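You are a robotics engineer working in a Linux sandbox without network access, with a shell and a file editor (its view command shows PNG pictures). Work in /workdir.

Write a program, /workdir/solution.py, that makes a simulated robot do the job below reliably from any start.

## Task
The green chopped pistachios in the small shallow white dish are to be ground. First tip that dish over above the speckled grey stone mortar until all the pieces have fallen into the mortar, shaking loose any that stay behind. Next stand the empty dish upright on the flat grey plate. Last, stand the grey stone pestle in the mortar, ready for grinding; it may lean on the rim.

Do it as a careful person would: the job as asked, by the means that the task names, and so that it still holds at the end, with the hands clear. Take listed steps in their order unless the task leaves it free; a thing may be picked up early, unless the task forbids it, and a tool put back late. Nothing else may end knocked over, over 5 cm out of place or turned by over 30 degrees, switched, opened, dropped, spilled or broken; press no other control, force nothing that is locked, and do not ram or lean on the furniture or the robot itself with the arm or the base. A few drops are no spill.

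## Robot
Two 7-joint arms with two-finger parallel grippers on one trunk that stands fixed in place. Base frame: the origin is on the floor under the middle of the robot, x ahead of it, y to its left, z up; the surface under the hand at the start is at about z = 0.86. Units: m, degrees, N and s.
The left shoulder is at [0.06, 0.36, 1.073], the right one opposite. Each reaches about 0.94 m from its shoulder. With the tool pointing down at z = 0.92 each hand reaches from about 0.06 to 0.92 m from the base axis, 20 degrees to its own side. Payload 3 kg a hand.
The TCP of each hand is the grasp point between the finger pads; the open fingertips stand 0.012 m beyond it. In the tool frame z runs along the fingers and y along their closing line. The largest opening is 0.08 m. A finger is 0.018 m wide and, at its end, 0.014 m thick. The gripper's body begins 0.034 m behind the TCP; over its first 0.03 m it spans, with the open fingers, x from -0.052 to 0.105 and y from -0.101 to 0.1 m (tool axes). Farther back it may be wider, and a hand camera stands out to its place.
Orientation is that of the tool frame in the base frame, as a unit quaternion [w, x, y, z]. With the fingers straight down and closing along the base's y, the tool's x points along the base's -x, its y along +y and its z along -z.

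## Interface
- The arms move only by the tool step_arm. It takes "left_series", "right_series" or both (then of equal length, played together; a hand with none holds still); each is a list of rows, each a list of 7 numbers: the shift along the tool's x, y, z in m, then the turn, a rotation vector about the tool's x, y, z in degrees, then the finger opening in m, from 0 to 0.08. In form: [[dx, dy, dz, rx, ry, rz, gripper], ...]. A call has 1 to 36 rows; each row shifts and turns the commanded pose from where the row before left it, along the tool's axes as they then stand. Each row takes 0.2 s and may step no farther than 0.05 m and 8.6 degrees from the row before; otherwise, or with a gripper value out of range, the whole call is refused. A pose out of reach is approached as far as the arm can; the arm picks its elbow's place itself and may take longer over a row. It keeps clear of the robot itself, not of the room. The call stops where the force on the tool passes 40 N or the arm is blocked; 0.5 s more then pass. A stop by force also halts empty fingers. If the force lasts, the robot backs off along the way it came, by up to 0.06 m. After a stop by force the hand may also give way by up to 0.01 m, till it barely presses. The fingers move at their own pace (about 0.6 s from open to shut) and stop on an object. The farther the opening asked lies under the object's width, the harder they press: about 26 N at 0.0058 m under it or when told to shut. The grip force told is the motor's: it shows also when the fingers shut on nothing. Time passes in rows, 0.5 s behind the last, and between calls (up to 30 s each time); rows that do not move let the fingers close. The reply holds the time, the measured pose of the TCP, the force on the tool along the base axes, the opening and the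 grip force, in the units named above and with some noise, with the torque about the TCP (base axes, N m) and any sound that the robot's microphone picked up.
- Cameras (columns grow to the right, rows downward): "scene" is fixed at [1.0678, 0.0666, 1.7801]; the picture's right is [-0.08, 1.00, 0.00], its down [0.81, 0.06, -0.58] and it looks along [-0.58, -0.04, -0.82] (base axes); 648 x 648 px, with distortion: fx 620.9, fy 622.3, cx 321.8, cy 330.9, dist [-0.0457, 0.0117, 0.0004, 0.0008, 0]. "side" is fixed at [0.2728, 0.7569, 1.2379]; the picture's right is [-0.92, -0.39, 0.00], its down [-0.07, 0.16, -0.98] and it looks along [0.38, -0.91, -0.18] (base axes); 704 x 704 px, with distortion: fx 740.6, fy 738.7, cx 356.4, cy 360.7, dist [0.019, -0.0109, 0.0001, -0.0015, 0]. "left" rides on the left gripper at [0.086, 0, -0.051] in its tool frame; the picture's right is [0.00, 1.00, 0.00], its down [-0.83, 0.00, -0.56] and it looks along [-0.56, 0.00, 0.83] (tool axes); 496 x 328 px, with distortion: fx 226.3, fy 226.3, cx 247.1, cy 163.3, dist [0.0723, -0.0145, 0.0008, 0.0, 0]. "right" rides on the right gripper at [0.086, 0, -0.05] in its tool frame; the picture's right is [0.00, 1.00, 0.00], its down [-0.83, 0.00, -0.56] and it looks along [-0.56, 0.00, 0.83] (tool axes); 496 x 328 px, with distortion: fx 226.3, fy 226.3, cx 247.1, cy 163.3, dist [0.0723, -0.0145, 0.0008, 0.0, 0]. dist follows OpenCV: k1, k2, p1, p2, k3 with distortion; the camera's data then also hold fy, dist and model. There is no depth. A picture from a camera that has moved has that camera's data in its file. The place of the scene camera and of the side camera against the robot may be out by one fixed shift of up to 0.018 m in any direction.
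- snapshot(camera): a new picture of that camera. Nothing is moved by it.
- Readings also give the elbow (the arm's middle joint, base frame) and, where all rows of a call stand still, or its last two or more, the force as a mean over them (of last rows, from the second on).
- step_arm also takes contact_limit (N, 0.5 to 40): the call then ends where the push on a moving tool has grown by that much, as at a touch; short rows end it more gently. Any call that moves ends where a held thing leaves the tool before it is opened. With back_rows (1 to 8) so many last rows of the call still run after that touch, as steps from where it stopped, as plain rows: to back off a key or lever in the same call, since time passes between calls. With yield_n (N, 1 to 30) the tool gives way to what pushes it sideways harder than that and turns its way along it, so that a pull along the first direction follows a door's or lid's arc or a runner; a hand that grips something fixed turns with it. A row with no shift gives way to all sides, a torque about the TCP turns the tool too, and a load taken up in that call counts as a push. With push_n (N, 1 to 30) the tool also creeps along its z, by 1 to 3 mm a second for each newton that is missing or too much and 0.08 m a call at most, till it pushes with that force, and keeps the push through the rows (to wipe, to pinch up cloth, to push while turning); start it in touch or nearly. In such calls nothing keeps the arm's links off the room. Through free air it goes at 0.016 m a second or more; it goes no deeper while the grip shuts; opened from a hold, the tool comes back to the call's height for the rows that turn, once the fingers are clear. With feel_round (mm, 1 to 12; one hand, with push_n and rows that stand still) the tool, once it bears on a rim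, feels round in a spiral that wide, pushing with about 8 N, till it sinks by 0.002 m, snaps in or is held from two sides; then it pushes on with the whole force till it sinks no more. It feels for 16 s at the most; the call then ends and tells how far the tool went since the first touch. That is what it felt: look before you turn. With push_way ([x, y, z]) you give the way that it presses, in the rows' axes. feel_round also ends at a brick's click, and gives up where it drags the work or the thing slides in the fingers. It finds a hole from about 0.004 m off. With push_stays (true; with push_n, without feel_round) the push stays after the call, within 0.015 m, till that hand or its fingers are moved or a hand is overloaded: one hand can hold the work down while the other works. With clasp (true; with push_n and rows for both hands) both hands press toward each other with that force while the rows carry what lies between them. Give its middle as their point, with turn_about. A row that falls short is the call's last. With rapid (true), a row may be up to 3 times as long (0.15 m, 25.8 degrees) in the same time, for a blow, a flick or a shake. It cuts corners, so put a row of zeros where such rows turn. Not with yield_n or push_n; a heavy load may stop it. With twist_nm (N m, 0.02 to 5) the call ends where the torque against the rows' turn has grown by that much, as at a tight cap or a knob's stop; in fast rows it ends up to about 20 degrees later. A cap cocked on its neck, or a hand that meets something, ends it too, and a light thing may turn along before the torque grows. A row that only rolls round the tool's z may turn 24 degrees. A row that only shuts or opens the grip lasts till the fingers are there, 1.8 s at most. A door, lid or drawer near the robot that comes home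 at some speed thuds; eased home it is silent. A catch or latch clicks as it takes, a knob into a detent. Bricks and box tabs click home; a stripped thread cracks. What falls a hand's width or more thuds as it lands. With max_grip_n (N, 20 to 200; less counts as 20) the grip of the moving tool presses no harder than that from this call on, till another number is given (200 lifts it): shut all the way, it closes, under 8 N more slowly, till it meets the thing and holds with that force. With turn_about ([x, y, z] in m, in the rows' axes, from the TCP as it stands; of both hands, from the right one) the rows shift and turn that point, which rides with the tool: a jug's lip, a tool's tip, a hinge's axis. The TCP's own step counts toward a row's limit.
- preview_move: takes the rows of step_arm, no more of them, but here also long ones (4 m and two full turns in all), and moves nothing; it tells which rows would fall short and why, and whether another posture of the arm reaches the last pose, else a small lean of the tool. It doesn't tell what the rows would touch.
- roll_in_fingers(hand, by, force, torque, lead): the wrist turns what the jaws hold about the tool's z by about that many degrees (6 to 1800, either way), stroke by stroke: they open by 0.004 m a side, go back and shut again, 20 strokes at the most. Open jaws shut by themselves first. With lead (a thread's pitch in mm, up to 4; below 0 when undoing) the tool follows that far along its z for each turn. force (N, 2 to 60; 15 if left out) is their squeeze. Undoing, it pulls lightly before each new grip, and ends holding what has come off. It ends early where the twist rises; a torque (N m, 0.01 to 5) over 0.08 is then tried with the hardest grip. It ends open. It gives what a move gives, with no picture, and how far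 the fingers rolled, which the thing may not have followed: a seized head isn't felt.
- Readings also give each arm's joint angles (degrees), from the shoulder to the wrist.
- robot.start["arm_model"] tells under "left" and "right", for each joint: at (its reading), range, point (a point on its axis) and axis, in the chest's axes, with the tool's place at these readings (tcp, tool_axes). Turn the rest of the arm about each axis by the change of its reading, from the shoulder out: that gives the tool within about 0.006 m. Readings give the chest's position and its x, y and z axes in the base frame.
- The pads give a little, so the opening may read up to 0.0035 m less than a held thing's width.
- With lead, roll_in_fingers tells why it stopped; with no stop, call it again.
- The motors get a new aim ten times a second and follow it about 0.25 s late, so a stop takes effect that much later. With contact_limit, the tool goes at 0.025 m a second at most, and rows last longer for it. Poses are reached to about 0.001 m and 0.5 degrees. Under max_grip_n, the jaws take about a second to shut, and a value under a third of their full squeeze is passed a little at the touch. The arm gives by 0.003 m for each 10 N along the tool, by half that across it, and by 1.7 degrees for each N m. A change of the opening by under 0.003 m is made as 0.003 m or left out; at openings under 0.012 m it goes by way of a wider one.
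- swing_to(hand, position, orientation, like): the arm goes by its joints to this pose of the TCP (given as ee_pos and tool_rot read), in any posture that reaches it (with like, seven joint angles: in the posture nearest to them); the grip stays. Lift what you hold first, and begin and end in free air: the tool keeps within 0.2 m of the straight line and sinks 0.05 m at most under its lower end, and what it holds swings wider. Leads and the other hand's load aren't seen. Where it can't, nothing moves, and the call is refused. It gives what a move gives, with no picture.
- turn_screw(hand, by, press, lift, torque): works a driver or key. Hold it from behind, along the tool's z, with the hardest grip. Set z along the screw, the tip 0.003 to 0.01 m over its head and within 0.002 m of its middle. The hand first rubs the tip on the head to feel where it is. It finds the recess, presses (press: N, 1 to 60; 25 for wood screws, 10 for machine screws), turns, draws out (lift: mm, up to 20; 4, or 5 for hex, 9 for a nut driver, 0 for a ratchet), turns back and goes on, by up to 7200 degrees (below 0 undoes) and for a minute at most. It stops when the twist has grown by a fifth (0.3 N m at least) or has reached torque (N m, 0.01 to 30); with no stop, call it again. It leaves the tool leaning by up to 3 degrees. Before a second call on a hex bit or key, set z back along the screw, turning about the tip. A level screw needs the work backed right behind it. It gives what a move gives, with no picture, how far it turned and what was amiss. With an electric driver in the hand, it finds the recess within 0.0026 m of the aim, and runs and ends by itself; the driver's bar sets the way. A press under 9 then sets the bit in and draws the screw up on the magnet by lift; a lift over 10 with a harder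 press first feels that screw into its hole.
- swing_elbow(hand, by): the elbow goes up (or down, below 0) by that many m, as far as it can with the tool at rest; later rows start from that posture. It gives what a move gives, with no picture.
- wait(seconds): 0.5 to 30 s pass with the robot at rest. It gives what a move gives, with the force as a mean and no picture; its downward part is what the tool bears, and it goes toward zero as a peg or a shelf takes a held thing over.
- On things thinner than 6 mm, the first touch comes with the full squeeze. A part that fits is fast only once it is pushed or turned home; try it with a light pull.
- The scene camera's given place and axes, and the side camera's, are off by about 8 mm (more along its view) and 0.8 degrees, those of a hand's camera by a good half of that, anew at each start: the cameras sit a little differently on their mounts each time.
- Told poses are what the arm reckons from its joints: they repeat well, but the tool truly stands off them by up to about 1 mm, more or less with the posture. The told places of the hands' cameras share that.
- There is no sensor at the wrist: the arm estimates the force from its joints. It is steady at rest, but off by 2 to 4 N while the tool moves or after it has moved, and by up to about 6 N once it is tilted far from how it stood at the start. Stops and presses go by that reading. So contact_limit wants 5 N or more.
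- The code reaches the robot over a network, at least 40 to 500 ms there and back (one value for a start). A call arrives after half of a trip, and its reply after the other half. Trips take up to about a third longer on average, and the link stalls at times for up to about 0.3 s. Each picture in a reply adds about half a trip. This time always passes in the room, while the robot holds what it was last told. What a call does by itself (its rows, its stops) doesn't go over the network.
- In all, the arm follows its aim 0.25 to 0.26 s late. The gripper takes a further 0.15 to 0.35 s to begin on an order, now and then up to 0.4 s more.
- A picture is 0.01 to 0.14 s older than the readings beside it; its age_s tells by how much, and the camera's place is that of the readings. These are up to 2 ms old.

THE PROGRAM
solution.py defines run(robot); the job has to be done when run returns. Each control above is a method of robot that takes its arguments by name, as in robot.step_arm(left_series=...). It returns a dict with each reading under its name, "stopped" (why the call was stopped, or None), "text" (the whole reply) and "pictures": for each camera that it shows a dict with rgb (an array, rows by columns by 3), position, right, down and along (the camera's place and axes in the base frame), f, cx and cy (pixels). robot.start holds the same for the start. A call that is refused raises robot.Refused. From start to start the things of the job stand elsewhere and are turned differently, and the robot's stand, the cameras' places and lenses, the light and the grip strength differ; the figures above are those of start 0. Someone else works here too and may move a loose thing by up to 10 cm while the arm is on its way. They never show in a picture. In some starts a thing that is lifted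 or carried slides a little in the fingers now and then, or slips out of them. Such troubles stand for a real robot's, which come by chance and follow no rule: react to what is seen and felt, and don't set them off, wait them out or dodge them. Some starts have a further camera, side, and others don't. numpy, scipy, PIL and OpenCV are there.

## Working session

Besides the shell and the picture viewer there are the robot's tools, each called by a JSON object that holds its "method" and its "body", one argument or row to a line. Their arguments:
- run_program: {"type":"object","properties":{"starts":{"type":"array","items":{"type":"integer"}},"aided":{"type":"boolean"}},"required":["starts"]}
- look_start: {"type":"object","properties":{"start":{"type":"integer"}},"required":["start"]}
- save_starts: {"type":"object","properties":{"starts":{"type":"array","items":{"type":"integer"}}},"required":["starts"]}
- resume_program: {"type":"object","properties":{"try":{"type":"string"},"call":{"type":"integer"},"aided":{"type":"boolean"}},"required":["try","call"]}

Start 0 reads:
t: 0.0
left_ee_pos: [0.5559, 0.3222, 1.2237]
left_tool_rot: [0.001, 0.0, 1.0, 0.0]
left_force: [0.0, 0.0, 0.0]
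left_wrist_torque: [0.0, 0.0, 0.0]
left_width: 0.0799
left_grip_force: 0.1
left_joint angles: [0.1, -11.6, 3.8, 109.1, 0.8, 82.4, 3.7]
left_elbow: [0.0771, 0.3539, 1.3989]
right_ee_pos: [0.4825, -0.1939, 1.3192]
right_tool_rot: [-0.001, 0.0, 1.0, -0.001]
right_force: [0.0, 0.0, 0.0]
right_wrist_torque: [0.0, 0.0, 0.0]
right_width: 0.0799
right_grip_force: 0.1
right_joint angles: [8.9, -15.9, 10.1, 98.8, 2.7, 96.9, 19.0]
right_elbow: [0.0501, -0.3468, 1.3989]
chest position: [-0.0, 0.0002, 1.0729]
chest axes: [[1.0, -0.0002, 0.0], [0.0002, 1.0, 0.0], [0.0, 0.0, 1.0]]
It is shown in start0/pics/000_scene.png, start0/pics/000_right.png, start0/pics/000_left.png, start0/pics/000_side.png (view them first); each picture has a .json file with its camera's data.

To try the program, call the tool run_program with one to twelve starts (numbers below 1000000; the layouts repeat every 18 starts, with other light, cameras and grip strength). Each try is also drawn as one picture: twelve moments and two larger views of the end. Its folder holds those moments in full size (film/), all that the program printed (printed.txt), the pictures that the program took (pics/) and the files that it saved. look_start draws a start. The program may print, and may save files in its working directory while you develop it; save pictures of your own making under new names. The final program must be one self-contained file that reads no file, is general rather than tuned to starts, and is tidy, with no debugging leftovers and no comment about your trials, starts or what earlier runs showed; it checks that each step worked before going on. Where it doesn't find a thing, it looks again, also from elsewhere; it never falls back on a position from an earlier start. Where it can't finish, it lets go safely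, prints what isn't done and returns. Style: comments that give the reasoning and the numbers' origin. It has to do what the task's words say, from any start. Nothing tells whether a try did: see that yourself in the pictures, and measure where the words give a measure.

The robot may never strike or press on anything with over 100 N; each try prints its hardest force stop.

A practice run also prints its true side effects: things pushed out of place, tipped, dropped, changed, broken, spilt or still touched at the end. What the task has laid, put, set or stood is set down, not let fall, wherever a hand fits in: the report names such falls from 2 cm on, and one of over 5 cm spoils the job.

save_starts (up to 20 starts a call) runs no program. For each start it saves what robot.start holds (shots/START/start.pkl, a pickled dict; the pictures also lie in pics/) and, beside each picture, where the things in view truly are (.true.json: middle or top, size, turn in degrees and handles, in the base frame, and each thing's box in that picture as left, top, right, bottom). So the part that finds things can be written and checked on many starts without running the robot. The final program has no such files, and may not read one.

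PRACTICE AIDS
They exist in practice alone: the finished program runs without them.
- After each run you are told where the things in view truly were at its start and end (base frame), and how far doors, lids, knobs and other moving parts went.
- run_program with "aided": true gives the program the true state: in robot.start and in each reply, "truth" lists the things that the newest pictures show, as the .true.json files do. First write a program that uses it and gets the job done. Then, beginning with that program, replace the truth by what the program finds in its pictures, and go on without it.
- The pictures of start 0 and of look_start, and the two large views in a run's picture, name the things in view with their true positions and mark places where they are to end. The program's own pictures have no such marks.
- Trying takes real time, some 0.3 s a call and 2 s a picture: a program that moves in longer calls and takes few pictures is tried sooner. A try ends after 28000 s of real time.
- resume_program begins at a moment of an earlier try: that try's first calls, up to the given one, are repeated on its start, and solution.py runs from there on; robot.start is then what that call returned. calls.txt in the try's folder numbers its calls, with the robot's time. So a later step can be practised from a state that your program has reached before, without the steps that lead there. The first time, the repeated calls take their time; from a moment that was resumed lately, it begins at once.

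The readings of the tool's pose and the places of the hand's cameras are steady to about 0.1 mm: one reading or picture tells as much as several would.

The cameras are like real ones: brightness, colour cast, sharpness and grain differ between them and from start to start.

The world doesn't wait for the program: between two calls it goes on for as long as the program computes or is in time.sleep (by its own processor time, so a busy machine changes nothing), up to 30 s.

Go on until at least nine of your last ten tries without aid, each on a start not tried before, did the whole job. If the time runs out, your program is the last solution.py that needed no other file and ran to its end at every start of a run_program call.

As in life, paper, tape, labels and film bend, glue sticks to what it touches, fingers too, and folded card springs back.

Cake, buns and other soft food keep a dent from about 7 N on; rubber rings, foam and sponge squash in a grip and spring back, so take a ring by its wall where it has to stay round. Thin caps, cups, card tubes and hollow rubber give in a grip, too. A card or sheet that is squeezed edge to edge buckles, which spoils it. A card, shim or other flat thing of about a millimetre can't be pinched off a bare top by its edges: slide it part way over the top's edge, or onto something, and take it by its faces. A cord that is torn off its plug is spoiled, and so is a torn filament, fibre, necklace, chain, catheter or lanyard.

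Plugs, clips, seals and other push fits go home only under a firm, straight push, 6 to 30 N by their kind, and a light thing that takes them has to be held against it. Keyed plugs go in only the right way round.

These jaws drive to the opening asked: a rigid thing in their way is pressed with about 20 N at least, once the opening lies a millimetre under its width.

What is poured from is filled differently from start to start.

```bash
cd /workdir; ls -laR . | head -50; cat start0/pics/*.json; nproc; free -g; python3 -V; python3 -c "import cv2, scipy, numpy; print(cv2.__version__, scipy.__version__, numpy.__version__)"
```

```text
.:
total 16
drwxr-xr-x  4 agent agent 4096 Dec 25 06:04 .
drwxr-xr-x 22 root  root  4096 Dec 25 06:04 ..
drwxr-xr-x  2 agent agent 4096 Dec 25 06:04 pics
drwxr-xr-x  3 agent agent 4096 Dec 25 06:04 start0

./pics:
total 8
drwxr-xr-x 2 agent agent 4096 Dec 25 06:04 .
drwxr-xr-x 4 agent agent 4096 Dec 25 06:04 ..

./start0:
total 12
drwxr-xr-x 3 agent agent 4096 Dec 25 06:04 .
drwxr-xr-x 4 agent agent 4096 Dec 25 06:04 ..
drwxr-xr-x 2 agent agent 4096 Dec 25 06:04 pics

./start0/pics:
total 1716
drwxr-xr-x 2 agent agent   4096 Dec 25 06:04 .
drwxr-xr-x 3 agent agent   4096 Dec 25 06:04 ..
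-rw-r--r-- 1 agent agent    272 Jan  1  1970 000_left.json
-rw-r--r-- 1 agent agent 200396 Jan  1  1970 000_left.png
-rw-r--r-- 1 agent agent    271 Jan  1  1970 000_right.json
-rw-r--r-- 1 agent agent 229587 Jan  1  1970 000_right.png
-rw-r--r-- 1 agent agent    275 Jan  1  1970 000_scene.json
-rw-r--r-- 1 agent agent 660930 Jan  1  1970 000_scene.png
-rw-r--r-- 1 agent agent    277 Jan  1  1970 000_side.json
-rw-r--r-- 1 agent agent 633053 Jan  1  1970 000_side.png
{"position": [0.4698, 0.3218, 1.2741], "right": [0.0015, 1.0, -0.0003], "down": [0.8254, -0.0011, 0.5645], "along": [0.5645, -0.0011, -0.8254], "f": 226.3, "cx": 247.1, "cy": 163.3, "fy": 226.3, "dist": [0.0723, -0.0145, 0.0008, 0.0, 0], "model": "radial", "age_s": 0.029}{"position": [0.3969, -0.1929, 1.3698], "right": [0.0014, 1.0, -0.0017], "down": [0.827, -0.0002, 0.5621], "along": [0.5621, -0.0022, -0.827], "f": 226.3, "cx": 247.1, "cy": 163.3, "fy": 226.3, "dist": [0.0723, -0.0145, 0.0008, 0.0, 0], "model": "radial", "age_s": 0.026}{"position": [1.0678, 0.0666, 1.7801], "right": [-0.0777, 0.997, 0.0], "down": [0.8138, 0.0635, -0.5777], "along": [-0.5759, -0.0449, -0.8163], "f": 620.9, "cx": 321.8, "cy": 330.9, "fy": 622.3, "dist": [-0.0457, 0.0117, 0.0004, 0.0008, 0], "model": "radial", "age_s": 0.084}{"position": [0.2728, 0.7569, 1.2379], "right": [-0.9229, -0.3851, 0.0], "down": [-0.0679, 0.1627, -0.9843], "along": [0.3791, -0.9084, -0.1763], "f": 740.6, "cx": 356.4, "cy": 360.7, "fy": 738.7, "dist": [0.019, -0.0109, 0.0001, -0.0015, 0], "model": "radial", "age_s": 0.052}2
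               total        used        free      shared  buff/cache   available
Mem:               3           0           3           0           0           3
Swap:              0           0           0
Python 3.13.15
4.12.0 1.16.1 2.3.5
```

View /workdir/start0/pics/000_scene.png

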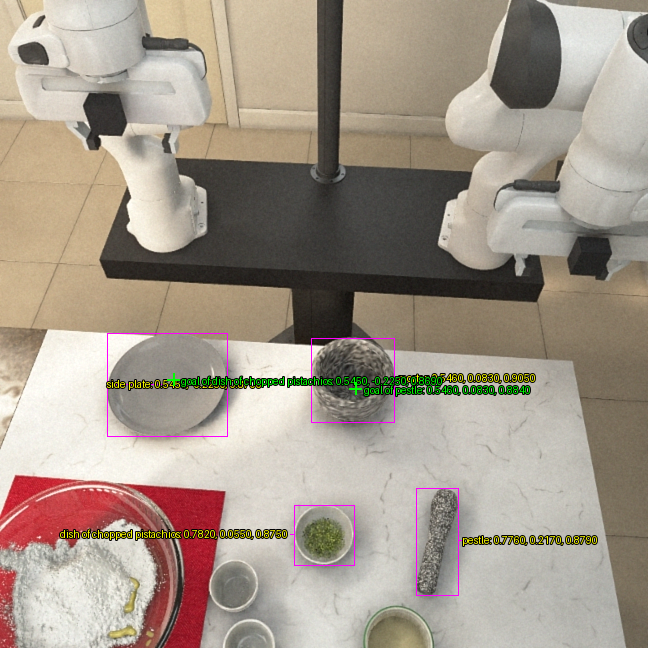

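View /workdir/start0/pics/000_right.png

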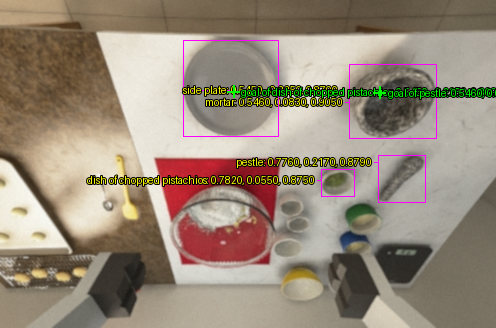

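View /workdir/start0/pics/000_left.png

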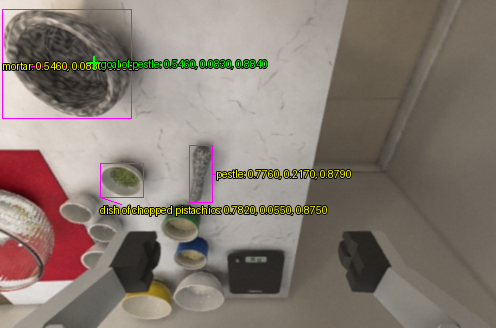

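View /workdir/start0/pics/000_side.png

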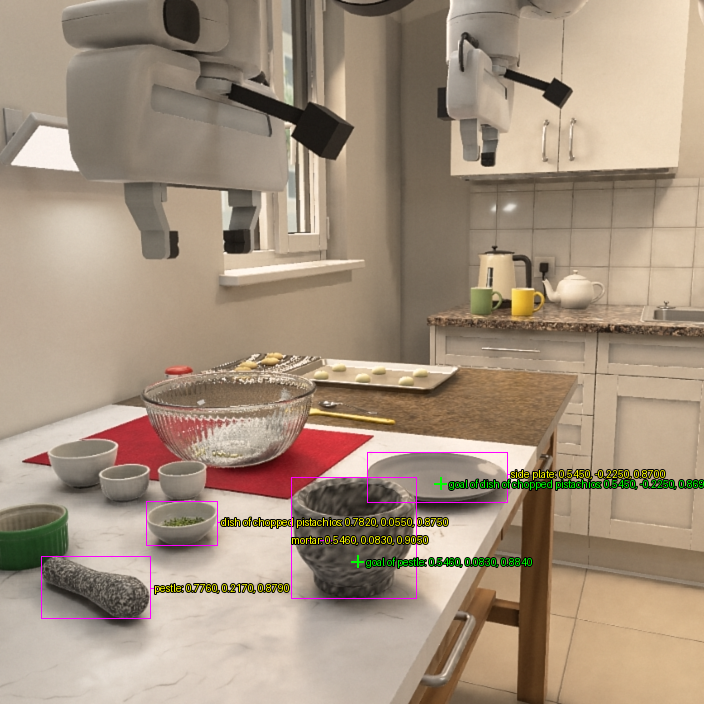

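{"method": "save_starts", "body": {
  "starts": [0,1,2,3,4,5,6,7,8,9,10,11,12,13,14,15,16,17]
}}

```text
shots/0: start.pkl, pics/000_scene.true.json, pics/000_right.true.json, pics/000_left.true.json, pics/000_side.true.json
shots/1: start.pkl, pics/000_scene.true.json, pics/000_right.true.json, pics/000_left.true.json, pics/000_side.true.json
shots/2: start.pkl, pics/000_scene.true.json, pics/000_right.true.json, pics/000_left.true.json, pics/000_side.true.json
shots/3: start.pkl, pics/000_scene.true.json, pics/000_right.true.json, pics/000_left.true.json, pics/000_side.true.json
shots/4: start.pkl, pics/000_scene.true.json, pics/000_right.true.json, pics/000_left.true.json, pics/000_side.true.json
shots/5: start.pkl, pics/000_scene.true.json, pics/000_right.true.json, pics/000_left.true.json, pics/000_side.true.json
shots/6: start.pkl, pics/000_scene.true.json, pics/000_right.true.json, pics/000_left.true.json, pics/000_side.true.json
shots/7: start.pkl, pics/000_scene.true.json, pics/000_right.true.json, pics/000_left.true.json, pics/000_side.true.json
shots/8: start.pkl, pics/000_scene.true.json, pics/000_right.true.json, pics/000_left.true.json, pics/000_side.true.json
shots/9: start.pkl, pics/000_scene.true.json, pics/000_right.true.json, pics/000_left.true.json, pics/000_side.true.json
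shots/10: start.pkl, pics/000_scene.true.json, pics/000_right.true.json, pics/000_left.true.json, pics/000_side.true.json
shots/11: start.pkl, pics/000_scene.true.json, pics/000_right.true.json, pics/000_left.true.json, pics/000_side.true.json
shots/12: start.pkl, pics/000_scene.true.json, pics/000_right.true.json, pics/000_left.true.json, pics/000_side.true.json
shots/13: start.pkl, pics/000_scene.true.json, pics/000_right.true.json, pics/000_left.true.json, pics/000_side.true.json
shots/14: start.pkl, pics/000_scene.true.json, pics/000_right.true.json, pics/000_left.true.json, pics/000_side.true.json
shots/15: start.pkl, pics/000_scene.true.json, pics/000_right.true.json, pics/000_left.true.json, pics/000_side.true.json
shots/16: start.pkl, pics/000_scene.true.json, pics/000_right.true.json, pics/000_left.true.json, pics/000_side.true.json
shots/17: start.pkl, pics/000_scene.true.json, pics/000_right.true.json, pics/000_left.true.json, pics/000_side.true.json
```

```bash
cd /workdir; ls -R shots/0; cat shots/0/pics/000_scene.true.json; echo; python3 -c "
import pickle,pprint
d=pickle.load(open('shots/0/start.pkl','rb'))
for k,v in d.items():
    if k=='pictures':
        for c,p in v.items(): print(c,{kk:(vv if kk!='rgb' else vv.shape) for kk,vv in p.items()})
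    else: print(k, repr(v))
"
```

```text
shots/0:
pics
start.pkl

shots/0/pics:
000_left.json
000_left.png
000_left.true.json
000_right.json
000_right.png
000_right.true.json
000_scene.json
000_scene.png
000_scene.true.json
000_side.json
000_side.png
000_side.true.json
{"time_s": 0.0, "things": [{"name": "dish of chopped pistachios", "centre": [0.782, 0.055, 0.875], "size": [0.085, 0.083, 0.03], "yaw": 9.0, "tilt": 0, "foot_top_z": [0.86, 0.89], "box": [294, 505, 354, 565]}, {"name": "mortar", "centre": [0.546, 0.083, 0.905], "size": [0.13, 0.127, 0.09], "yaw": 17.0, "tilt": 0, "foot_top_z": [0.86, 0.95], "box": [311, 338, 394, 422]}, {"name": "side plate", "centre": [0.545, -0.225, 0.87], "size": [0.2, 0.197, 0.02], "yaw": 159.0, "tilt": 0, "foot_top_z": [0.86, 0.88], "box": [107, 333, 227, 436]}, {"name": "pestle", "centre": [0.776, 0.217, 0.879], "size": [0.151, 0.039, 0.039], "yaw": 166.0, "tilt": 0, "foot_top_z": [0.86, 0.899], "handles": [[0.805, 0.209, 0.876]], "box": [416, 488, 458, 595]}, {"name": "mortar", "top": [0.546, 0.083, 0.884], "size": [0.056, 0.056], "yaw": 17.0}]}
stopped None
text 't: 0.0\nleft_ee_pos: [0.5559, 0.3222, 1.2237]\nleft_tool_rot: [0.001, 0.0, 1.0, 0.0]\nleft_force: [0.0, 0.0, 0.0]\nleft_wrist_torque: [0.0, 0.0, 0.0]\nleft_width: 0.0799\nleft_grip_force: 0.1\nleft_joint angles: [0.1, -11.6, 3.8, 109.1, 0.8, 82.4, 3.7]\nleft_elbow: [0.0771, 0.3539, 1.3989]\nright_ee_pos: [0.4825, -0.1939, 1.3192]\nright_tool_rot: [-0.001, 0.0, 1.0, -0.001]\nright_force: [0.0, 0.0, 0.0]\nright_wrist_torque: [0.0, 0.0, 0.0]\nright_width: 0.0799\nright_grip_force: 0.1\nright_joint angles: [8.9, -15.9, 10.1, 98.8, 2.7, 96.9, 19.0]\nright_elbow: [0.0501, -0.3468, 1.3989]\nchest position: [-0.0, 0.0002, 1.0729]\nchest axes: [[1.0, -0.0002, 0.0], [0.0002, 1.0,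 0.0], [0.0, 0.0, 1.0]]'
t 0.0
left_ee_pos [0.5559, 0.3222, 1.2237]
left_tool_rot [0.001, 0.0, 1.0, 0.0]
left_force [0.0, 0.0, 0.0]
left_wrist_torque [0.0, 0.0, 0.0]
left_width 0.0799
left_grip_force 0.1
left_joint angles [0.1, -11.6, 3.8, 109.1, 0.8, 82.4, 3.7]
left_elbow [0.0771, 0.3539, 1.3989]
right_ee_pos [0.4825, -0.1939, 1.3192]
right_tool_rot [-0.001, 0.0, 1.0, -0.001]
right_force [0.0, 0.0, 0.0]
right_wrist_torque [0.0, 0.0, 0.0]
right_width 0.0799
right_grip_force 0.1
right_joint angles [8.9, -15.9, 10.1, 98.8, 2.7, 96.9, 19.0]
right_elbow [0.0501, -0.3468, 1.3989]
chest position [-0.0, 0.0002, 1.0729]
chest axes [[1.0, -0.0002, 0.0], [0.0002, 1.0, 0.0], [0.0, 0.0, 1.0]]
scene {'position': array([1.0678, 0.0666, 1.7801]), 'right': array([-0.0777,  0.997 ,  0.    ]), 'down': array([ 0.8138,  0.0635, -0.5777]), 'along': array([-0.5759, -0.0449, -0.8163]), 'f': 620.9, 'cx': 321.8, 'cy': 330.9, 'fy': 622.3, 'dist': array([-0.0457,  0.0117,  0.0004,  0.0008,  0.    ]), 'model': 'radial', 'age_s': 0.084, 'rgb': (648, 648, 3)}
right {'position': array([ 0.3969, -0.1929,  1.3698]), 'right': array([ 0.0014,  1.    , -0.0017]), 'down': array([ 8.270e-01, -2.000e-04,  5.621e-01]), 'along': array([ 0.5621, -0.0022, -0.827 ]), 'f': 226.3, 'cx': 247.1, 'cy': 163.3, 'fy': 226.3, 'dist': array([ 0.0723, -0.0145,  0.0008,  0.    ,  0.    ]), 'model': 'radial', 'age_s': 0.026, 'rgb': (328, 496, 3)}
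left {'position': array([0.4698, 0.3218, 1.2741]), 'right': array([ 1.5e-03,  1.0e+00, -3.0e-04]), 'down': array([ 0.8254, -0.0011,  0.5645]), 'along': array([ 0.5645, -0.0011, -0.8254]), 'f': 226.3, 'cx': 247.1, 'cy': 163.3, 'fy': 226.3, 'dist': array([ 0.0723, -0.0145,  0.0008,  0.    ,  0.    ]), 'model': 'radial', 'age_s': 0.029, 'rgb': (328, 496, 3)}
side {'position': array([0.2728, 0.7569, 1.2379]), 'right': array([-0.9229, -0.3851,  0.    ]), 'down': array([-0.0679,  0.1627, -0.9843]), 'along': array([ 0.3791, -0.9084, -0.1763]), 'f': 740.6, 'cx': 356.4, 'cy': 360.7, 'fy': 738.7, 'dist': array([ 0.019 , -0.0109,  0.0001, -0.0015,  0.    ]), 'model': 'radial', 'age_s': 0.052, 'rgb': (704, 704, 3)}
arm_model {'left': {'at': [0.08, -11.58, 3.8, 109.08, 0.75, 82.41, 3.68], 'range': [[-164.0, 164.0], [-99.0, 99.0], [-164.0, 164.0], [6.0, 174.0], [-164.0, 164.0], [-33.0, 179.0], [-209.0, 119.0]], 'point': [[0.06, 0.36, 0.0], [0.06, 0.36, 0.0], [-0.0035, 0.3601, 0.3096], [0.0772, 0.3545, 0.3261], [0.4678, 0.3281, 0.3576], [0.4678, 0.3281, 0.3576], [0.5557, 0.3225, 0.2507]], 'axis': [[0.0, 0.0, -1.0], [0.0015, 1.0, 0.0], [0.2008, -0.0003, -0.9796], [0.0663, 0.9977, 0.0133], [-0.9893, 0.064, 0.1309], [0.0646, 0.9979, 0.0003], [-0.0012, -0.0002, 1.0]], 'slides': [False, False, False, False, False, False, False], 'tcp': [0.5558, 0.3225, 0.1507], 'tool_axes': [[-1.0, 0.0005, -0.0012], [0.0005, 1.0, 0.0002], [0.0012, 0.0002, -1.0]]}, 'right': {'at': [8.92, -15.86, 10.15, 98.8, 2.75, 96.91, 19.04], 'range': [[-164.0, 164.0], [-99.0, 99.0], [-164.0, 164.0], [6.0, 174.0], [-164.0, 164.0], [-33.0, 179.0], [-209.0, 119.0]], 'point': [[0.06, -0.36, 0.0], [0.06, -0.36, 0.0], [-0.0253, -0.3734, 0.304], [0.0496, -0.3469, 0.3262], [0.3996, -0.2221, 0.4535], [0.3996, -0.2221, 0.4535], [0.4826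, -0.1935, 0.3464]], 'axis': [[0.0, 0.0, 1.0], [-0.155, 0.9879, 0.0], [-0.2699, -0.0423, 0.9619], [-0.32, 0.9462, -0.0481], [0.9388, 0.3235, 0.1186], [-0.3258, 0.9455, -0.0006], [-0.0014, -0.0011, -1.0]], 'slides': [False, False, False, False, False, False, False], 'tcp': [0.4825, -0.1936, 0.2464], 'tool_axes': [[-1.0, 0.0005, 0.0014], [0.0005, 1.0, -0.0011], [-0.0014, -0.0011, -1.0]]}}
```

```bash
cd /workdir; cat > summ.py <<'E'
import pickle,json,numpy as np,sys,os
from PIL import Image
for s in range(18):
    d=pickle.load(open(f'shots/{s}/start.pkl','rb'))
    print('---',s,list(d['pictures']),d['left_ee_pos'],d['right_ee_pos'],d['left_tool_rot'],d['right_tool_rot'],d['chest position'], d['pictures']['scene']['position'],d['pictures']['scene']['along'],d['pictures']['scene']['f'],d['pictures']['scene']['rgb'].shape)
    th={}
    for c in d['pictures']:
        for t in json.load(open(f'shots/{s}/pics/000_{c}.true.json'))['things']:
            th.setdefault((t['name'],'top' in t),[t,[]])[1].append(c)
    for k,(t,cs) in th.items():
        print('  ',{a:b for a,b in t.items() if a not in('box',)},cs)
E
python3 summ.py
python3 -c "
from PIL import Image
for k in range(3):
    im=Image.new('RGB',(648*3,648*2))
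    for i in range(6):
        im.paste(Image.open(f'shots/{k*6+i}/pics/000_scene.png'),((i%3)*648,(i//3)*648))
    im.save(f'pics/m{k}.png')
"
```

```text
--- 0 ['scene', 'right', 'left', 'side'] [0.5559, 0.3222, 1.2237] [0.4825, -0.1939, 1.3192] [0.001, 0.0, 1.0, 0.0] [-0.001, 0.0, 1.0, -0.001] [-0.0, 0.0002, 1.0729] [1.0678 0.0666 1.7801] [-0.5759 -0.0449 -0.8163] 620.9 (648, 648, 3)
   {'name': 'dish of chopped pistachios', 'centre': [0.782, 0.055, 0.875], 'size': [0.085, 0.083, 0.03], 'yaw': 9.0, 'tilt': 0, 'foot_top_z': [0.86, 0.89]} ['scene', 'right', 'left', 'side']
   {'name': 'mortar', 'centre': [0.546, 0.083, 0.905], 'size': [0.13, 0.127, 0.09], 'yaw': 17.0, 'tilt': 0, 'foot_top_z': [0.86, 0.95]} ['scene', 'right', 'left', 'side']
   {'name': 'side plate', 'centre': [0.545, -0.225, 0.87], 'size': [0.2, 0.197, 0.02], 'yaw': 159.0, 'tilt': 0, 'foot_top_z': [0.86, 0.88]} ['scene', 'right', 'left', 'side']
   {'name': 'pestle', 'centre': [0.776, 0.217, 0.879], 'size': [0.151, 0.039, 0.039], 'yaw': 166.0, 'tilt': 0, 'foot_top_z': [0.86, 0.899], 'handles': [[0.805, 0.209, 0.876]]} ['scene', 'right', 'left', 'side']
   {'name': 'mortar', 'top': [0.546, 0.083, 0.884], 'size': [0.056, 0.056], 'yaw': 17.0} ['scene', 'right', 'left', 'side']
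--- 1 ['scene', 'right', 'left', 'side'] [0.4381, 0.2079, 1.3223] [0.4728, -0.1094, 1.2485] [0.0, 0.001, 1.0, 0.0] [0.0, 0.001, 1.0, 0.0] [-0.0, 0.0, 1.0731] [1.1959 0.2578 1.7132] [-0.6102 -0.2294 -0.7583] 548.8 (648, 648, 3)
   {'name': 'dish of chopped pistachios', 'centre': [0.902, 0.285, 0.875], 'size': [0.085, 0.083, 0.03], 'yaw': 21.0, 'tilt': 0, 'foot_top_z': [0.86, 0.89]} ['scene', 'right', 'left', 'side']
   {'name': 'mortar', 'centre': [0.542, 0.06, 0.905], 'size': [0.13, 0.127, 0.09], 'yaw': -108.0, 'tilt': 0, 'foot_top_z': [0.86, 0.95]} ['scene', 'right', 'left', 'side']
   {'name': 'side plate', 'centre': [0.542, -0.156, 0.87], 'size': [0.2, 0.197, 0.02], 'yaw': -80.0, 'tilt': 0, 'foot_top_z': [0.86, 0.88]} ['scene', 'right', 'left', 'side']
   {'name': 'pestle', 'centre': [0.706, 0.179, 0.879], 'size': [0.151, 0.039, 0.039], 'yaw': -96.0, 'tilt': 0, 'foot_top_z': [0.86, 0.899], 'handles': [[0.709, 0.209, 0.876]]} ['scene', 'right', 'left', 'side']
   {'name': 'mortar', 'top': [0.542, 0.06, 0.884], 'size': [0.056, 0.056], 'yaw': -108.0} ['scene', 'right', 'left', 'side']
--- 2 ['scene', 'right', 'left', 'side'] [0.4366, 0.2722, 1.3173] [0.6128, -0.1445, 1.2536] [0.001, 0.0, 1.0, 0.001] [0.0, 0.001, 1.0, 0.0] [0.0002, -0.0001, 1.073] [ 1.0669 -0.3607  1.7558] [-0.4785  0.4181 -0.7722] 561.1 (648, 648, 3)
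   {'name': 'dish of chopped pistachios', 'centre': [0.871, 0.272, 0.875], 'size': [0.085, 0.083, 0.03], 'yaw': 4.0, 'tilt': 0, 'foot_top_z': [0.86, 0.89]} ['scene', 'right', 'left', 'side']
   {'name': 'mortar', 'centre': [0.602, 0.093, 0.905], 'size': [0.13, 0.127, 0.09], 'yaw': 108.0, 'tilt': 0, 'foot_top_z': [0.86, 0.95]} ['scene', 'right', 'left', 'side']
   {'name': 'side plate', 'centre': [0.652, -0.226, 0.87], 'size': [0.2, 0.197, 0.02], 'yaw': -101.0, 'tilt': 0, 'foot_top_z': [0.86, 0.88]} ['scene', 'right', 'left', 'side']
   {'name': 'pestle', 'centre': [0.581, 0.333, 0.879], 'size': [0.151, 0.039, 0.039], 'yaw': -28.0, 'tilt': 0, 'foot_top_z': [0.86, 0.899], 'handles': [[0.555, 0.347, 0.876]]} ['scene', 'right', 'left', 'side']
   {'name': 'mortar', 'top': [0.602, 0.093, 0.884], 'size': [0.056, 0.056], 'yaw': 108.0} ['scene', 'right', 'left', 'side']
--- 3 ['scene', 'right', 'left', 'side'] [0.507, 0.1982, 1.2319] [0.576, -0.2199, 1.2378] [0.0, 0.0, 1.0, 0.0] [0.0, 0.0, 1.0, 0.0] [0.0001, -0.0002, 1.0729] [ 0.4361 -0.8648  1.5817] [ 0.0867  0.783  -0.6159] 599.6 (648, 648, 3)
   {'name': 'dish of chopped pistachios', 'centre': [0.85, 0.273, 0.875], 'size': [0.085, 0.083, 0.03], 'yaw': -162.0, 'tilt': 0, 'foot_top_z': [0.86, 0.89]} ['scene', 'right', 'left', 'side']
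   {'name': 'mortar', 'centre': [0.74, 0.001, 0.905], 'size': [0.13, 0.127, 0.09], 'yaw': -70.0, 'tilt': 0, 'foot_top_z': [0.86, 0.95]} ['scene', 'right', 'left', 'side']
   {'name': 'side plate', 'centre': [0.55, -0.383, 0.87], 'size': [0.2, 0.197, 0.02], 'yaw': -101.0, 'tilt': 0, 'foot_top_z': [0.86, 0.88]} ['scene', 'right', 'left', 'side']
   {'name': 'pestle', 'centre': [0.555, 0.139, 0.879], 'size': [0.151, 0.039, 0.039], 'yaw': 59.0, 'tilt': 0, 'foot_top_z': [0.86, 0.899], 'handles': [[0.539, 0.114, 0.876]]} ['scene', 'right', 'left', 'side']
--- 4 ['scene', 'right', 'left', 'side'] [0.5465, 0.2118, 1.3005] [0.6198, -0.2821, 1.2622] [0.0, 0.001, 1.0, 0.0] [0.0, 0.0, 1.0, 0.0] [-0.0, -0.0001, 1.0728] [1.1208 0.4833 1.5654] [-0.5712 -0.5119 -0.6416] 622.4 (648, 648, 3)
   {'name': 'dish of chopped pistachios', 'centre': [0.667, 0.215, 0.875], 'size': [0.085, 0.083, 0.03], 'yaw': -106.0, 'tilt': 0, 'foot_top_z': [0.86, 0.89]} ['scene', 'right', 'left', 'side']
   {'name': 'mortar', 'centre': [0.666, -0.002, 0.905], 'size': [0.13, 0.127, 0.09], 'yaw': -156.0, 'tilt': 0, 'foot_top_z': [0.86, 0.95]} ['scene', 'right', 'left', 'side']
   {'name': 'side plate', 'centre': [0.569, -0.244, 0.87], 'size': [0.2, 0.197, 0.02], 'yaw': 74.0, 'tilt': 0, 'foot_top_z': [0.86, 0.88]} ['scene', 'right', 'left', 'side']
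   {'name': 'pestle', 'centre': [0.834, 0.261, 0.879], 'size': [0.151, 0.039, 0.039], 'yaw': 39.0, 'tilt': 0, 'foot_top_z': [0.86, 0.899], 'handles': [[0.811, 0.242, 0.876]]} ['scene', 'right', 'left', 'side']
   {'name': 'mortar', 'top': [0.666, -0.002, 0.884], 'size': [0.056, 0.056], 'yaw': -156.0} ['scene', 'right', 'left', 'side']
   {'name': 'mixing bowl', 'centre': [0.9, -0.3, 0.919], 'size': [0.28, 0.28, 0.115], 'yaw': -90.0, 'tilt': 0, 'foot_top_z': [0.862, 0.977]} ['scene', 'right', 'left', 'side']
--- 5 ['scene', 'right', 'left', 'side'] [0.4427, 0.1986, 1.3201] [0.5651, -0.1797, 1.3084] [0.001, 0.0, 1.0, 0.0] [0.0, 0.0, 1.0, 0.0] [-0.0001, -0.0002, 1.0729] [ 0.7868 -0.7458  1.5579] [-0.2734  0.7413 -0.6129] 627.0 (648, 648, 3)
   {'name': 'dish of chopped pistachios', 'centre': [0.818, 0.208, 0.875], 'size': [0.085, 0.083, 0.03], 'yaw': 172.0, 'tilt': 0, 'foot_top_z': [0.86, 0.89]} ['scene', 'right', 'left', 'side']
   {'name': 'mortar', 'centre': [0.606, 0.013, 0.905], 'size': [0.13, 0.127, 0.09], 'yaw': -178.0, 'tilt': 0, 'foot_top_z': [0.86, 0.95]} ['scene', 'right', 'left', 'side']
   {'name': 'side plate', 'centre': [0.544, -0.257, 0.87], 'size': [0.2, 0.197, 0.02], 'yaw': -168.0, 'tilt': 0, 'foot_top_z': [0.86, 0.88]} ['scene', 'right', 'left', 'side']
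   {'name': 'pestle', 'centre': [0.749, 0.064, 0.879], 'size': [0.151, 0.039, 0.039], 'yaw': -74.0, 'tilt': 0, 'foot_top_z': [0.86, 0.899], 'handles': [[0.741, 0.093, 0.876]]} ['scene', 'right', 'left', 'side']
   {'name': 'mortar', 'top': [0.606, 0.013, 0.884], 'size': [0.056, 0.056], 'yaw': -178.0} ['scene', 'right', 'left', 'side']
--- 6 ['scene', 'right', 'left', 'side'] [0.6139, 0.2607, 1.2732] [0.481, -0.2342, 1.286] [0.0, 0.0, 1.0, 0.0] [0.0, 0.0, 1.0, 0.0] [0.0, 0.0, 1.0729] [ 1.1656 -0.1     1.807 ] [-0.5839  0.1095 -0.8044] 636.2 (648, 648, 3)
   {'name': 'dish of chopped pistachios', 'centre': [0.819, 0.074, 0.875], 'size': [0.085, 0.083, 0.03], 'yaw': -20.0, 'tilt': 0, 'foot_top_z': [0.86, 0.89]} ['scene', 'right', 'left', 'side']
   {'name': 'mortar', 'centre': [0.638, 0.018, 0.905], 'size': [0.13, 0.127, 0.09], 'yaw': 175.0, 'tilt': 0, 'foot_top_z': [0.86, 0.95]} ['scene', 'right', 'left', 'side']
   {'name': 'side plate', 'centre': [0.605, -0.3, 0.87], 'size': [0.2, 0.197, 0.02], 'yaw': -173.0, 'tilt': 0, 'foot_top_z': [0.86, 0.88]} ['scene', 'right', 'left', 'side']
   {'name': 'pestle', 'centre': [0.876, 0.247, 0.879], 'size': [0.151, 0.039, 0.039], 'yaw': -159.0, 'tilt': 0, 'foot_top_z': [0.86, 0.899], 'handles': [[0.904, 0.257, 0.876]]} ['scene', 'right', 'left', 'side']
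   {'name': 'mortar', 'top': [0.638, 0.018, 0.884], 'size': [0.056, 0.056], 'yaw': 175.0} ['scene', 'right', 'left', 'side']
--- 7 ['scene', 'right', 'left', 'side'] [0.5753, 0.3913, 1.3203] [0.5002, -0.1831, 1.2387] [0.0, 0.0, 1.0, 0.0] [0.0, 0.0, 1.0, 0.0] [-0.0002, 0.0, 1.0729] [ 0.8251 -0.712   1.5929] [-0.2771  0.7245 -0.6311] 530.6 (648, 648, 3)
   {'name': 'dish of chopped pistachios', 'centre': [0.764, 0.158, 0.875], 'size': [0.085, 0.083, 0.03], 'yaw': 7.0, 'tilt': 0, 'foot_top_z': [0.86, 0.89]} ['scene', 'right', 'left', 'side']
   {'name': 'mortar', 'centre': [0.6, 0.083, 0.905], 'size': [0.13, 0.127, 0.09], 'yaw': 178.0, 'tilt': 0, 'foot_top_z': [0.86, 0.95]} ['scene', 'right', 'left', 'side']
   {'name': 'side plate', 'centre': [0.593, -0.269, 0.87], 'size': [0.2, 0.197, 0.02], 'yaw': 72.0, 'tilt': 0, 'foot_top_z': [0.86, 0.88]} ['scene', 'right', 'left', 'side']
   {'name': 'pestle', 'centre': [0.859, 0.324, 0.879], 'size': [0.151, 0.039, 0.039], 'yaw': 24.0, 'tilt': 0, 'foot_top_z': [0.86, 0.899], 'handles': [[0.832, 0.312, 0.876]]} ['scene', 'right', 'left', 'side']
   {'name': 'mortar', 'top': [0.6, 0.083, 0.884], 'size': [0.056, 0.056], 'yaw': 178.0} ['scene', 'right', 'left', 'side']
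--- 8 ['scene', 'right', 'left', 'side'] [0.5449, 0.1637, 1.2991] [0.4462, -0.1895, 1.327] [0.0, 0.0, 1.0, 0.0] [0.0, -0.001, 1.0, 0.0] [0.0001, -0.0001, 1.0731] [1.1024 0.1302 1.6928] [-0.6423 -0.237  -0.7289] 682.7 (648, 648, 3)
   {'name': 'dish of chopped pistachios', 'centre': [0.727, 0.062, 0.875], 'size': [0.085, 0.083, 0.03], 'yaw': 16.0, 'tilt': 0, 'foot_top_z': [0.86, 0.89]} ['scene', 'right', 'left', 'side']
   {'name': 'mortar', 'centre': [0.565, -0.019, 0.905], 'size': [0.13, 0.127, 0.09], 'yaw': 82.0, 'tilt': 0, 'foot_top_z': [0.86, 0.95]} ['scene', 'right', 'left', 'side']
   {'name': 'side plate', 'centre': [0.558, -0.267, 0.87], 'size': [0.2, 0.197, 0.02], 'yaw': -122.0, 'tilt': 0, 'foot_top_z': [0.86, 0.88]} ['scene', 'right', 'left', 'side']
   {'name': 'pestle', 'centre': [0.583, 0.19, 0.879], 'size': [0.151, 0.039, 0.039], 'yaw': -17.0, 'tilt': 0, 'foot_top_z': [0.86, 0.899], 'handles': [[0.555, 0.199, 0.876]]} ['scene', 'right', 'left', 'side']
   {'name': 'mortar', 'top': [0.565, -0.019, 0.884], 'size': [0.056, 0.056], 'yaw': 82.0} ['scene', 'right', 'left', 'side']
--- 9 ['scene', 'right', 'left', 'side'] [0.5176, 0.2387, 1.2214] [0.5013, -0.2128, 1.2732] [-0.001, 0.0, 1.0, 0.0] [-0.001, -0.001, 1.0, 0.0] [0.0001, 0.0001, 1.0732] [ 0.9766 -0.633   1.7092] [-0.424   0.5194 -0.7419] 596.6 (648, 648, 3)
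   {'name': 'dish of chopped pistachios', 'centre': [0.818, 0.084, 0.875], 'size': [0.085, 0.083, 0.03], 'yaw': 0.0, 'tilt': 0, 'foot_top_z': [0.86, 0.89]} ['scene', 'right', 'left', 'side']
   {'name': 'mortar', 'centre': [0.536, 0.036, 0.905], 'size': [0.13, 0.127, 0.09], 'yaw': 77.0, 'tilt': 0, 'foot_top_z': [0.86, 0.95]} ['scene', 'right', 'left', 'side']
   {'name': 'side plate', 'centre': [0.575, -0.351, 0.87], 'size': [0.2, 0.197, 0.02], 'yaw': 24.0, 'tilt': 0, 'foot_top_z': [0.86, 0.88]} ['scene', 'right', 'left', 'side']
   {'name': 'pestle', 'centre': [0.551, 0.351, 0.879], 'size': [0.151, 0.039, 0.039], 'yaw': 52.0, 'tilt': 0, 'foot_top_z': [0.86, 0.899], 'handles': [[0.532, 0.328, 0.876]]} ['scene', 'right', 'left', 'side']
   {'name': 'mortar', 'top': [0.536, 0.036, 0.884], 'size': [0.056, 0.056], 'yaw': 77.0} ['scene', 'right', 'left', 'side']
--- 10 ['scene', 'right', 'left', 'side'] [0.5134, 0.2448, 1.274] [0.5363, -0.1836, 1.2694] [0.0, 0.0, 1.0, 0.0] [0.001, 0.002, 1.0, 0.0] [0.0001, 0.0, 1.0728] [ 0.8325 -1.062   1.8166] [-0.1786  0.7631 -0.6211] 835.8 (648, 648, 3)
   {'name': 'dish of chopped pistachios', 'centre': [0.922, 0.275, 0.875], 'size': [0.085, 0.083, 0.03], 'yaw': -134.0, 'tilt': 0, 'foot_top_z': [0.86, 0.89]} ['scene', 'right', 'left', 'side']
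   {'name': 'mortar', 'centre': [0.543, -0.009, 0.905], 'size': [0.13, 0.127, 0.09], 'yaw': 126.0, 'tilt': 0, 'foot_top_z': [0.86, 0.95]} ['scene', 'right', 'left', 'side']
   {'name': 'side plate', 'centre': [0.572, -0.285, 0.87], 'size': [0.2, 0.197, 0.02], 'yaw': -156.0, 'tilt': 0, 'foot_top_z': [0.86, 0.88]} ['scene', 'right', 'left', 'side']
   {'name': 'pestle', 'centre': [0.694, 0.042, 0.879], 'size': [0.151, 0.039, 0.039], 'yaw': 91.0, 'tilt': 0, 'foot_top_z': [0.86, 0.899], 'handles': [[0.694, 0.012, 0.876]]} ['scene', 'right', 'left', 'side']
   {'name': 'mortar', 'top': [0.543, -0.009, 0.884], 'size': [0.056, 0.056], 'yaw': 126.0} ['scene', 'right', 'left', 'side']
--- 11 ['scene', 'right', 'left', 'side'] [0.4459, 0.2652, 1.2941] [0.5955, -0.2253, 1.2932] [0.0, 0.0, 1.0, 0.0] [0.0, 0.0, 1.0, 0.0] [-0.0001, -0.0002, 1.0729] [ 0.9587 -0.5468  1.7356] [-0.3832  0.5342 -0.7535] 563.6 (648, 648, 3)
   {'name': 'dish of chopped pistachios', 'centre': [0.861, 0.221, 0.875], 'size': [0.085, 0.083, 0.03], 'yaw': -135.0, 'tilt': 0, 'foot_top_z': [0.86, 0.89]} ['scene', 'right', 'left', 'side']
   {'name': 'mortar', 'centre': [0.686, 0.021, 0.905], 'size': [0.13, 0.127, 0.09], 'yaw': 170.0, 'tilt': 0, 'foot_top_z': [0.86, 0.95]} ['scene', 'right', 'left', 'side']
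   {'name': 'side plate', 'centre': [0.611, -0.3, 0.87], 'size': [0.2, 0.197, 0.02], 'yaw': 88.0, 'tilt': 0, 'foot_top_z': [0.86, 0.88]} ['scene', 'right', 'left', 'side']
   {'name': 'pestle', 'centre': [0.692, 0.172, 0.879], 'size': [0.151, 0.039, 0.039], 'yaw': 168.0, 'tilt': 0, 'foot_top_z': [0.86, 0.899], 'handles': [[0.721, 0.165, 0.876]]} ['scene', 'right', 'left', 'side']
   {'name': 'mortar', 'top': [0.686, 0.021, 0.884], 'size': [0.056, 0.056], 'yaw': 170.0} ['scene', 'right', 'left', 'side']
--- 12 ['scene', 'right', 'left', 'side'] [0.6038, 0.2921, 1.2331] [0.4701, -0.1188, 1.2597] [0.0, 0.001, 1.0, 0.0] [0.0, 0.0, 1.0, 0.0] [0.0001, -0.0001, 1.073] [ 0.8164 -0.6998  1.7287] [-0.219   0.5894 -0.7776] 566.1 (648, 648, 3)
   {'name': 'dish of chopped pistachios', 'centre': [0.923, 0.226, 0.875], 'size': [0.085, 0.083, 0.03], 'yaw': 108.0, 'tilt': 0, 'foot_top_z': [0.86, 0.89]} ['scene', 'right', 'left', 'side']
   {'name': 'mortar', 'centre': [0.762, 0.055, 0.905], 'size': [0.13, 0.127, 0.09], 'yaw': -61.0, 'tilt': 0, 'foot_top_z': [0.86, 0.95]} ['scene', 'right', 'left', 'side']
   {'name': 'side plate', 'centre': [0.598, -0.368, 0.87], 'size': [0.2, 0.197, 0.02], 'yaw': 101.0, 'tilt': 0, 'foot_top_z': [0.86, 0.88]} ['scene', 'right', 'left', 'side']
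   {'name': 'pestle', 'centre': [0.717, 0.338, 0.879], 'size': [0.151, 0.039, 0.039], 'yaw': -13.0, 'tilt': 0, 'foot_top_z': [0.86, 0.899], 'handles': [[0.688, 0.345, 0.876]]} ['scene', 'right', 'left', 'side']
--- 13 ['scene', 'right', 'left', 'side'] [0.5344, 0.3194, 1.2691] [0.6387, -0.1995, 1.2536] [0.0, 0.0, 1.0, 0.0] [0.0, -0.002, 1.0, 0.001] [0.0, 0.0001, 1.0732] [1.2078 0.1304 1.789 ] [-0.6274 -0.0903 -0.7735] 603.6 (648, 648, 3)
   {'name': 'dish of chopped pistachios', 'centre': [0.801, 0.288, 0.875], 'size': [0.085, 0.083, 0.03], 'yaw': 100.0, 'tilt': 0, 'foot_top_z': [0.86, 0.89]} ['scene', 'right', 'left', 'side']
   {'name': 'mortar', 'centre': [0.671, 0.025, 0.905], 'size': [0.13, 0.127, 0.09], 'yaw': -119.0, 'tilt': 0, 'foot_top_z': [0.86, 0.95]} ['scene', 'right', 'left', 'side']
   {'name': 'side plate', 'centre': [0.63, -0.246, 0.87], 'size': [0.2, 0.197, 0.02], 'yaw': 18.0, 'tilt': 0, 'foot_top_z': [0.86, 0.88]} ['scene', 'right', 'left', 'side']
   {'name': 'pestle', 'centre': [0.603, 0.384, 0.879], 'size': [0.151, 0.039, 0.039], 'yaw': 120.0, 'tilt': 0, 'foot_top_z': [0.86, 0.899], 'handles': [[0.618, 0.358, 0.876]]} ['scene', 'right', 'left', 'side']
   {'name': 'mortar', 'top': [0.671, 0.025, 0.884], 'size': [0.056, 0.056], 'yaw': -119.0} ['scene', 'right', 'left', 'side']
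--- 14 ['scene', 'right', 'left', 'side'] [0.4179, 0.3183, 1.2217] [0.5719, -0.1019, 1.2542] [0.0, 0.0, 1.0, 0.0] [0.0, 0.0, 1.0, 0.0] [-0.0001, -0.0001, 1.0731] [0.9085 0.3958 1.7669] [-0.4046 -0.3758 -0.8337] 661.7 (648, 648, 3)
   {'name': 'dish of chopped pistachios', 'centre': [0.709, 0.114, 0.875], 'size': [0.085, 0.083, 0.03], 'yaw': -4.0, 'tilt': 0, 'foot_top_z': [0.86, 0.89]} ['scene', 'right', 'left', 'side']
   {'name': 'mortar', 'centre': [0.558, 0.146, 0.905], 'size': [0.13, 0.127, 0.09], 'yaw': -168.0, 'tilt': 0, 'foot_top_z': [0.86, 0.95]} ['scene', 'right', 'left', 'side']
   {'name': 'side plate', 'centre': [0.537, -0.203, 0.87], 'size': [0.2, 0.197, 0.02], 'yaw': 105.0, 'tilt': 0, 'foot_top_z': [0.86, 0.88]} ['scene', 'right', 'left', 'side']
   {'name': 'pestle', 'centre': [0.661, 0.326, 0.879], 'size': [0.151, 0.039, 0.039], 'yaw': -13.0, 'tilt': 0, 'foot_top_z': [0.86, 0.899], 'handles': [[0.632, 0.333, 0.876]]} ['scene', 'right', 'left', 'side']
   {'name': 'mortar', 'top': [0.558, 0.146, 0.884], 'size': [0.056, 0.056], 'yaw': -168.0} ['scene', 'right', 'left', 'side']
   {'name': 'pinch bowl', 'centre': [0.813, -0.061, 0.881], 'size': [0.064, 0.063, 0.042], 'yaw': -90.0, 'tilt': 0, 'foot_top_z': [0.86, 0.902]} ['scene', 'right', 'left', 'side']
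--- 15 ['scene', 'right', 'left', 'side'] [0.4274, 0.2951, 1.2591] [0.5275, -0.0579, 1.2728] [-0.001, 0.0, 1.0, -0.001] [0.001, 0.0, 1.0, 0.0] [-0.0001, -0.0001, 1.073] [0.9214 0.6026 1.7453] [-0.3705 -0.4784 -0.7961] 652.9 (648, 648, 3)
   {'name': 'dish of chopped pistachios', 'centre': [0.907, 0.287, 0.875], 'size': [0.085, 0.083, 0.03], 'yaw': -47.0, 'tilt': 0, 'foot_top_z': [0.86, 0.89]} ['scene', 'right', 'left', 'side']
   {'name': 'mortar', 'centre': [0.787, 0.108, 0.905], 'size': [0.13, 0.127, 0.09], 'yaw': 20.0, 'tilt': 0, 'foot_top_z': [0.86, 0.95]} ['scene', 'right', 'left', 'side']
   {'name': 'side plate', 'centre': [0.601, -0.173, 0.87], 'size': [0.2, 0.197, 0.02], 'yaw': -136.0, 'tilt': 0, 'foot_top_z': [0.86, 0.88]} ['scene', 'right', 'left', 'side']
   {'name': 'pestle', 'centre': [0.597, 0.374, 0.879], 'size': [0.151, 0.039, 0.039], 'yaw': 107.0, 'tilt': 0, 'foot_top_z': [0.86, 0.899], 'handles': [[0.605, 0.345, 0.876]]} ['scene', 'right', 'left', 'side']
   {'name': 'mortar', 'top': [0.787, 0.108, 0.884], 'size': [0.056, 0.056], 'yaw': 20.0} ['scene', 'right', 'left', 'side']
--- 16 ['scene', 'right', 'left', 'side'] [0.5847, 0.3546, 1.2322] [0.5785, -0.2266, 1.2221] [0.0, -0.001, 1.0, 0.0] [0.0, 0.0, 1.0, -0.001] [-0.0, 0.0001, 1.073] [ 1.1328 -0.1106  1.7781] [-0.6302  0.0939 -0.7708] 544.3 (648, 648, 3)
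   {'name': 'dish of chopped pistachios', 'centre': [0.769, 0.018, 0.875], 'size': [0.085, 0.083, 0.03], 'yaw': -91.0, 'tilt': 0, 'foot_top_z': [0.86, 0.89]} ['scene', 'right', 'left', 'side']
   {'name': 'mortar', 'centre': [0.608, 0.159, 0.905], 'size': [0.13, 0.127, 0.09], 'yaw': -170.0, 'tilt': 0, 'foot_top_z': [0.86, 0.95]} ['scene', 'right', 'left', 'side']
   {'name': 'side plate', 'centre': [0.482, -0.375, 0.87], 'size': [0.2, 0.197, 0.02], 'yaw': 76.0, 'tilt': 0, 'foot_top_z': [0.86, 0.88]} ['scene', 'right', 'left', 'side']
   {'name': 'pestle', 'centre': [0.722, 0.216, 0.879], 'size': [0.151, 0.039, 0.039], 'yaw': 95.0, 'tilt': 0, 'foot_top_z': [0.86, 0.899], 'handles': [[0.725, 0.186, 0.876]]} ['scene', 'right', 'left', 'side']
   {'name': 'mortar', 'top': [0.608, 0.159, 0.884], 'size': [0.056, 0.056], 'yaw': -170.0} ['scene', 'right', 'left', 'side']
   {'name': 'pinch bowl', 'centre': [0.813, -0.161, 0.881], 'size': [0.064, 0.063, 0.042], 'yaw': -90.0, 'tilt': 0, 'foot_top_z': [0.86, 0.902]} ['scene', 'right', 'left', 'side']
   {'name': 'mixing bowl', 'centre': [0.85, -0.35, 0.919], 'size': [0.28, 0.28, 0.115], 'yaw': -90.0, 'tilt': 0, 'foot_top_z': [0.862, 0.977]} ['scene', 'right', 'left', 'side']
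--- 17 ['scene', 'right', 'left', 'side'] [0.4693, 0.3237, 1.2344] [0.5412, -0.1037, 1.2638] [0.001, 0.001, 1.0, 0.0] [0.0, 0.0, 1.0, 0.0] [0.0001, -0.0, 1.073] [1.1085 0.4737 1.5585] [-0.6293 -0.4373 -0.6425] 609.8 (648, 648, 3)
   {'name': 'dish of chopped pistachios', 'centre': [0.781, 0.105, 0.875], 'size': [0.085, 0.083, 0.03], 'yaw': 132.0, 'tilt': 0, 'foot_top_z': [0.86, 0.89]} ['scene', 'right', 'left', 'side']
   {'name': 'mortar', 'centre': [0.605, 0.083, 0.905], 'size': [0.13, 0.127, 0.09], 'yaw': -164.0, 'tilt': 0, 'foot_top_z': [0.86, 0.95]} ['scene', 'right', 'left', 'side']
   {'name': 'side plate', 'centre': [0.547, -0.174, 0.87], 'size': [0.2, 0.197, 0.02], 'yaw': 100.0, 'tilt': 0, 'foot_top_z': [0.86, 0.88]} ['scene', 'right', 'left', 'side']
   {'name': 'pestle', 'centre': [0.784, 0.28, 0.879], 'size': [0.151, 0.039, 0.039], 'yaw': 158.0, 'tilt': 0, 'foot_top_z': [0.86, 0.899], 'handles': [[0.812, 0.268, 0.876]]} ['scene', 'right', 'left', 'side']
   {'name': 'mortar', 'top': [0.605, 0.083, 0.884], 'size': [0.056, 0.056], 'yaw': -164.0} ['scene', 'right', 'left', 'side']
```

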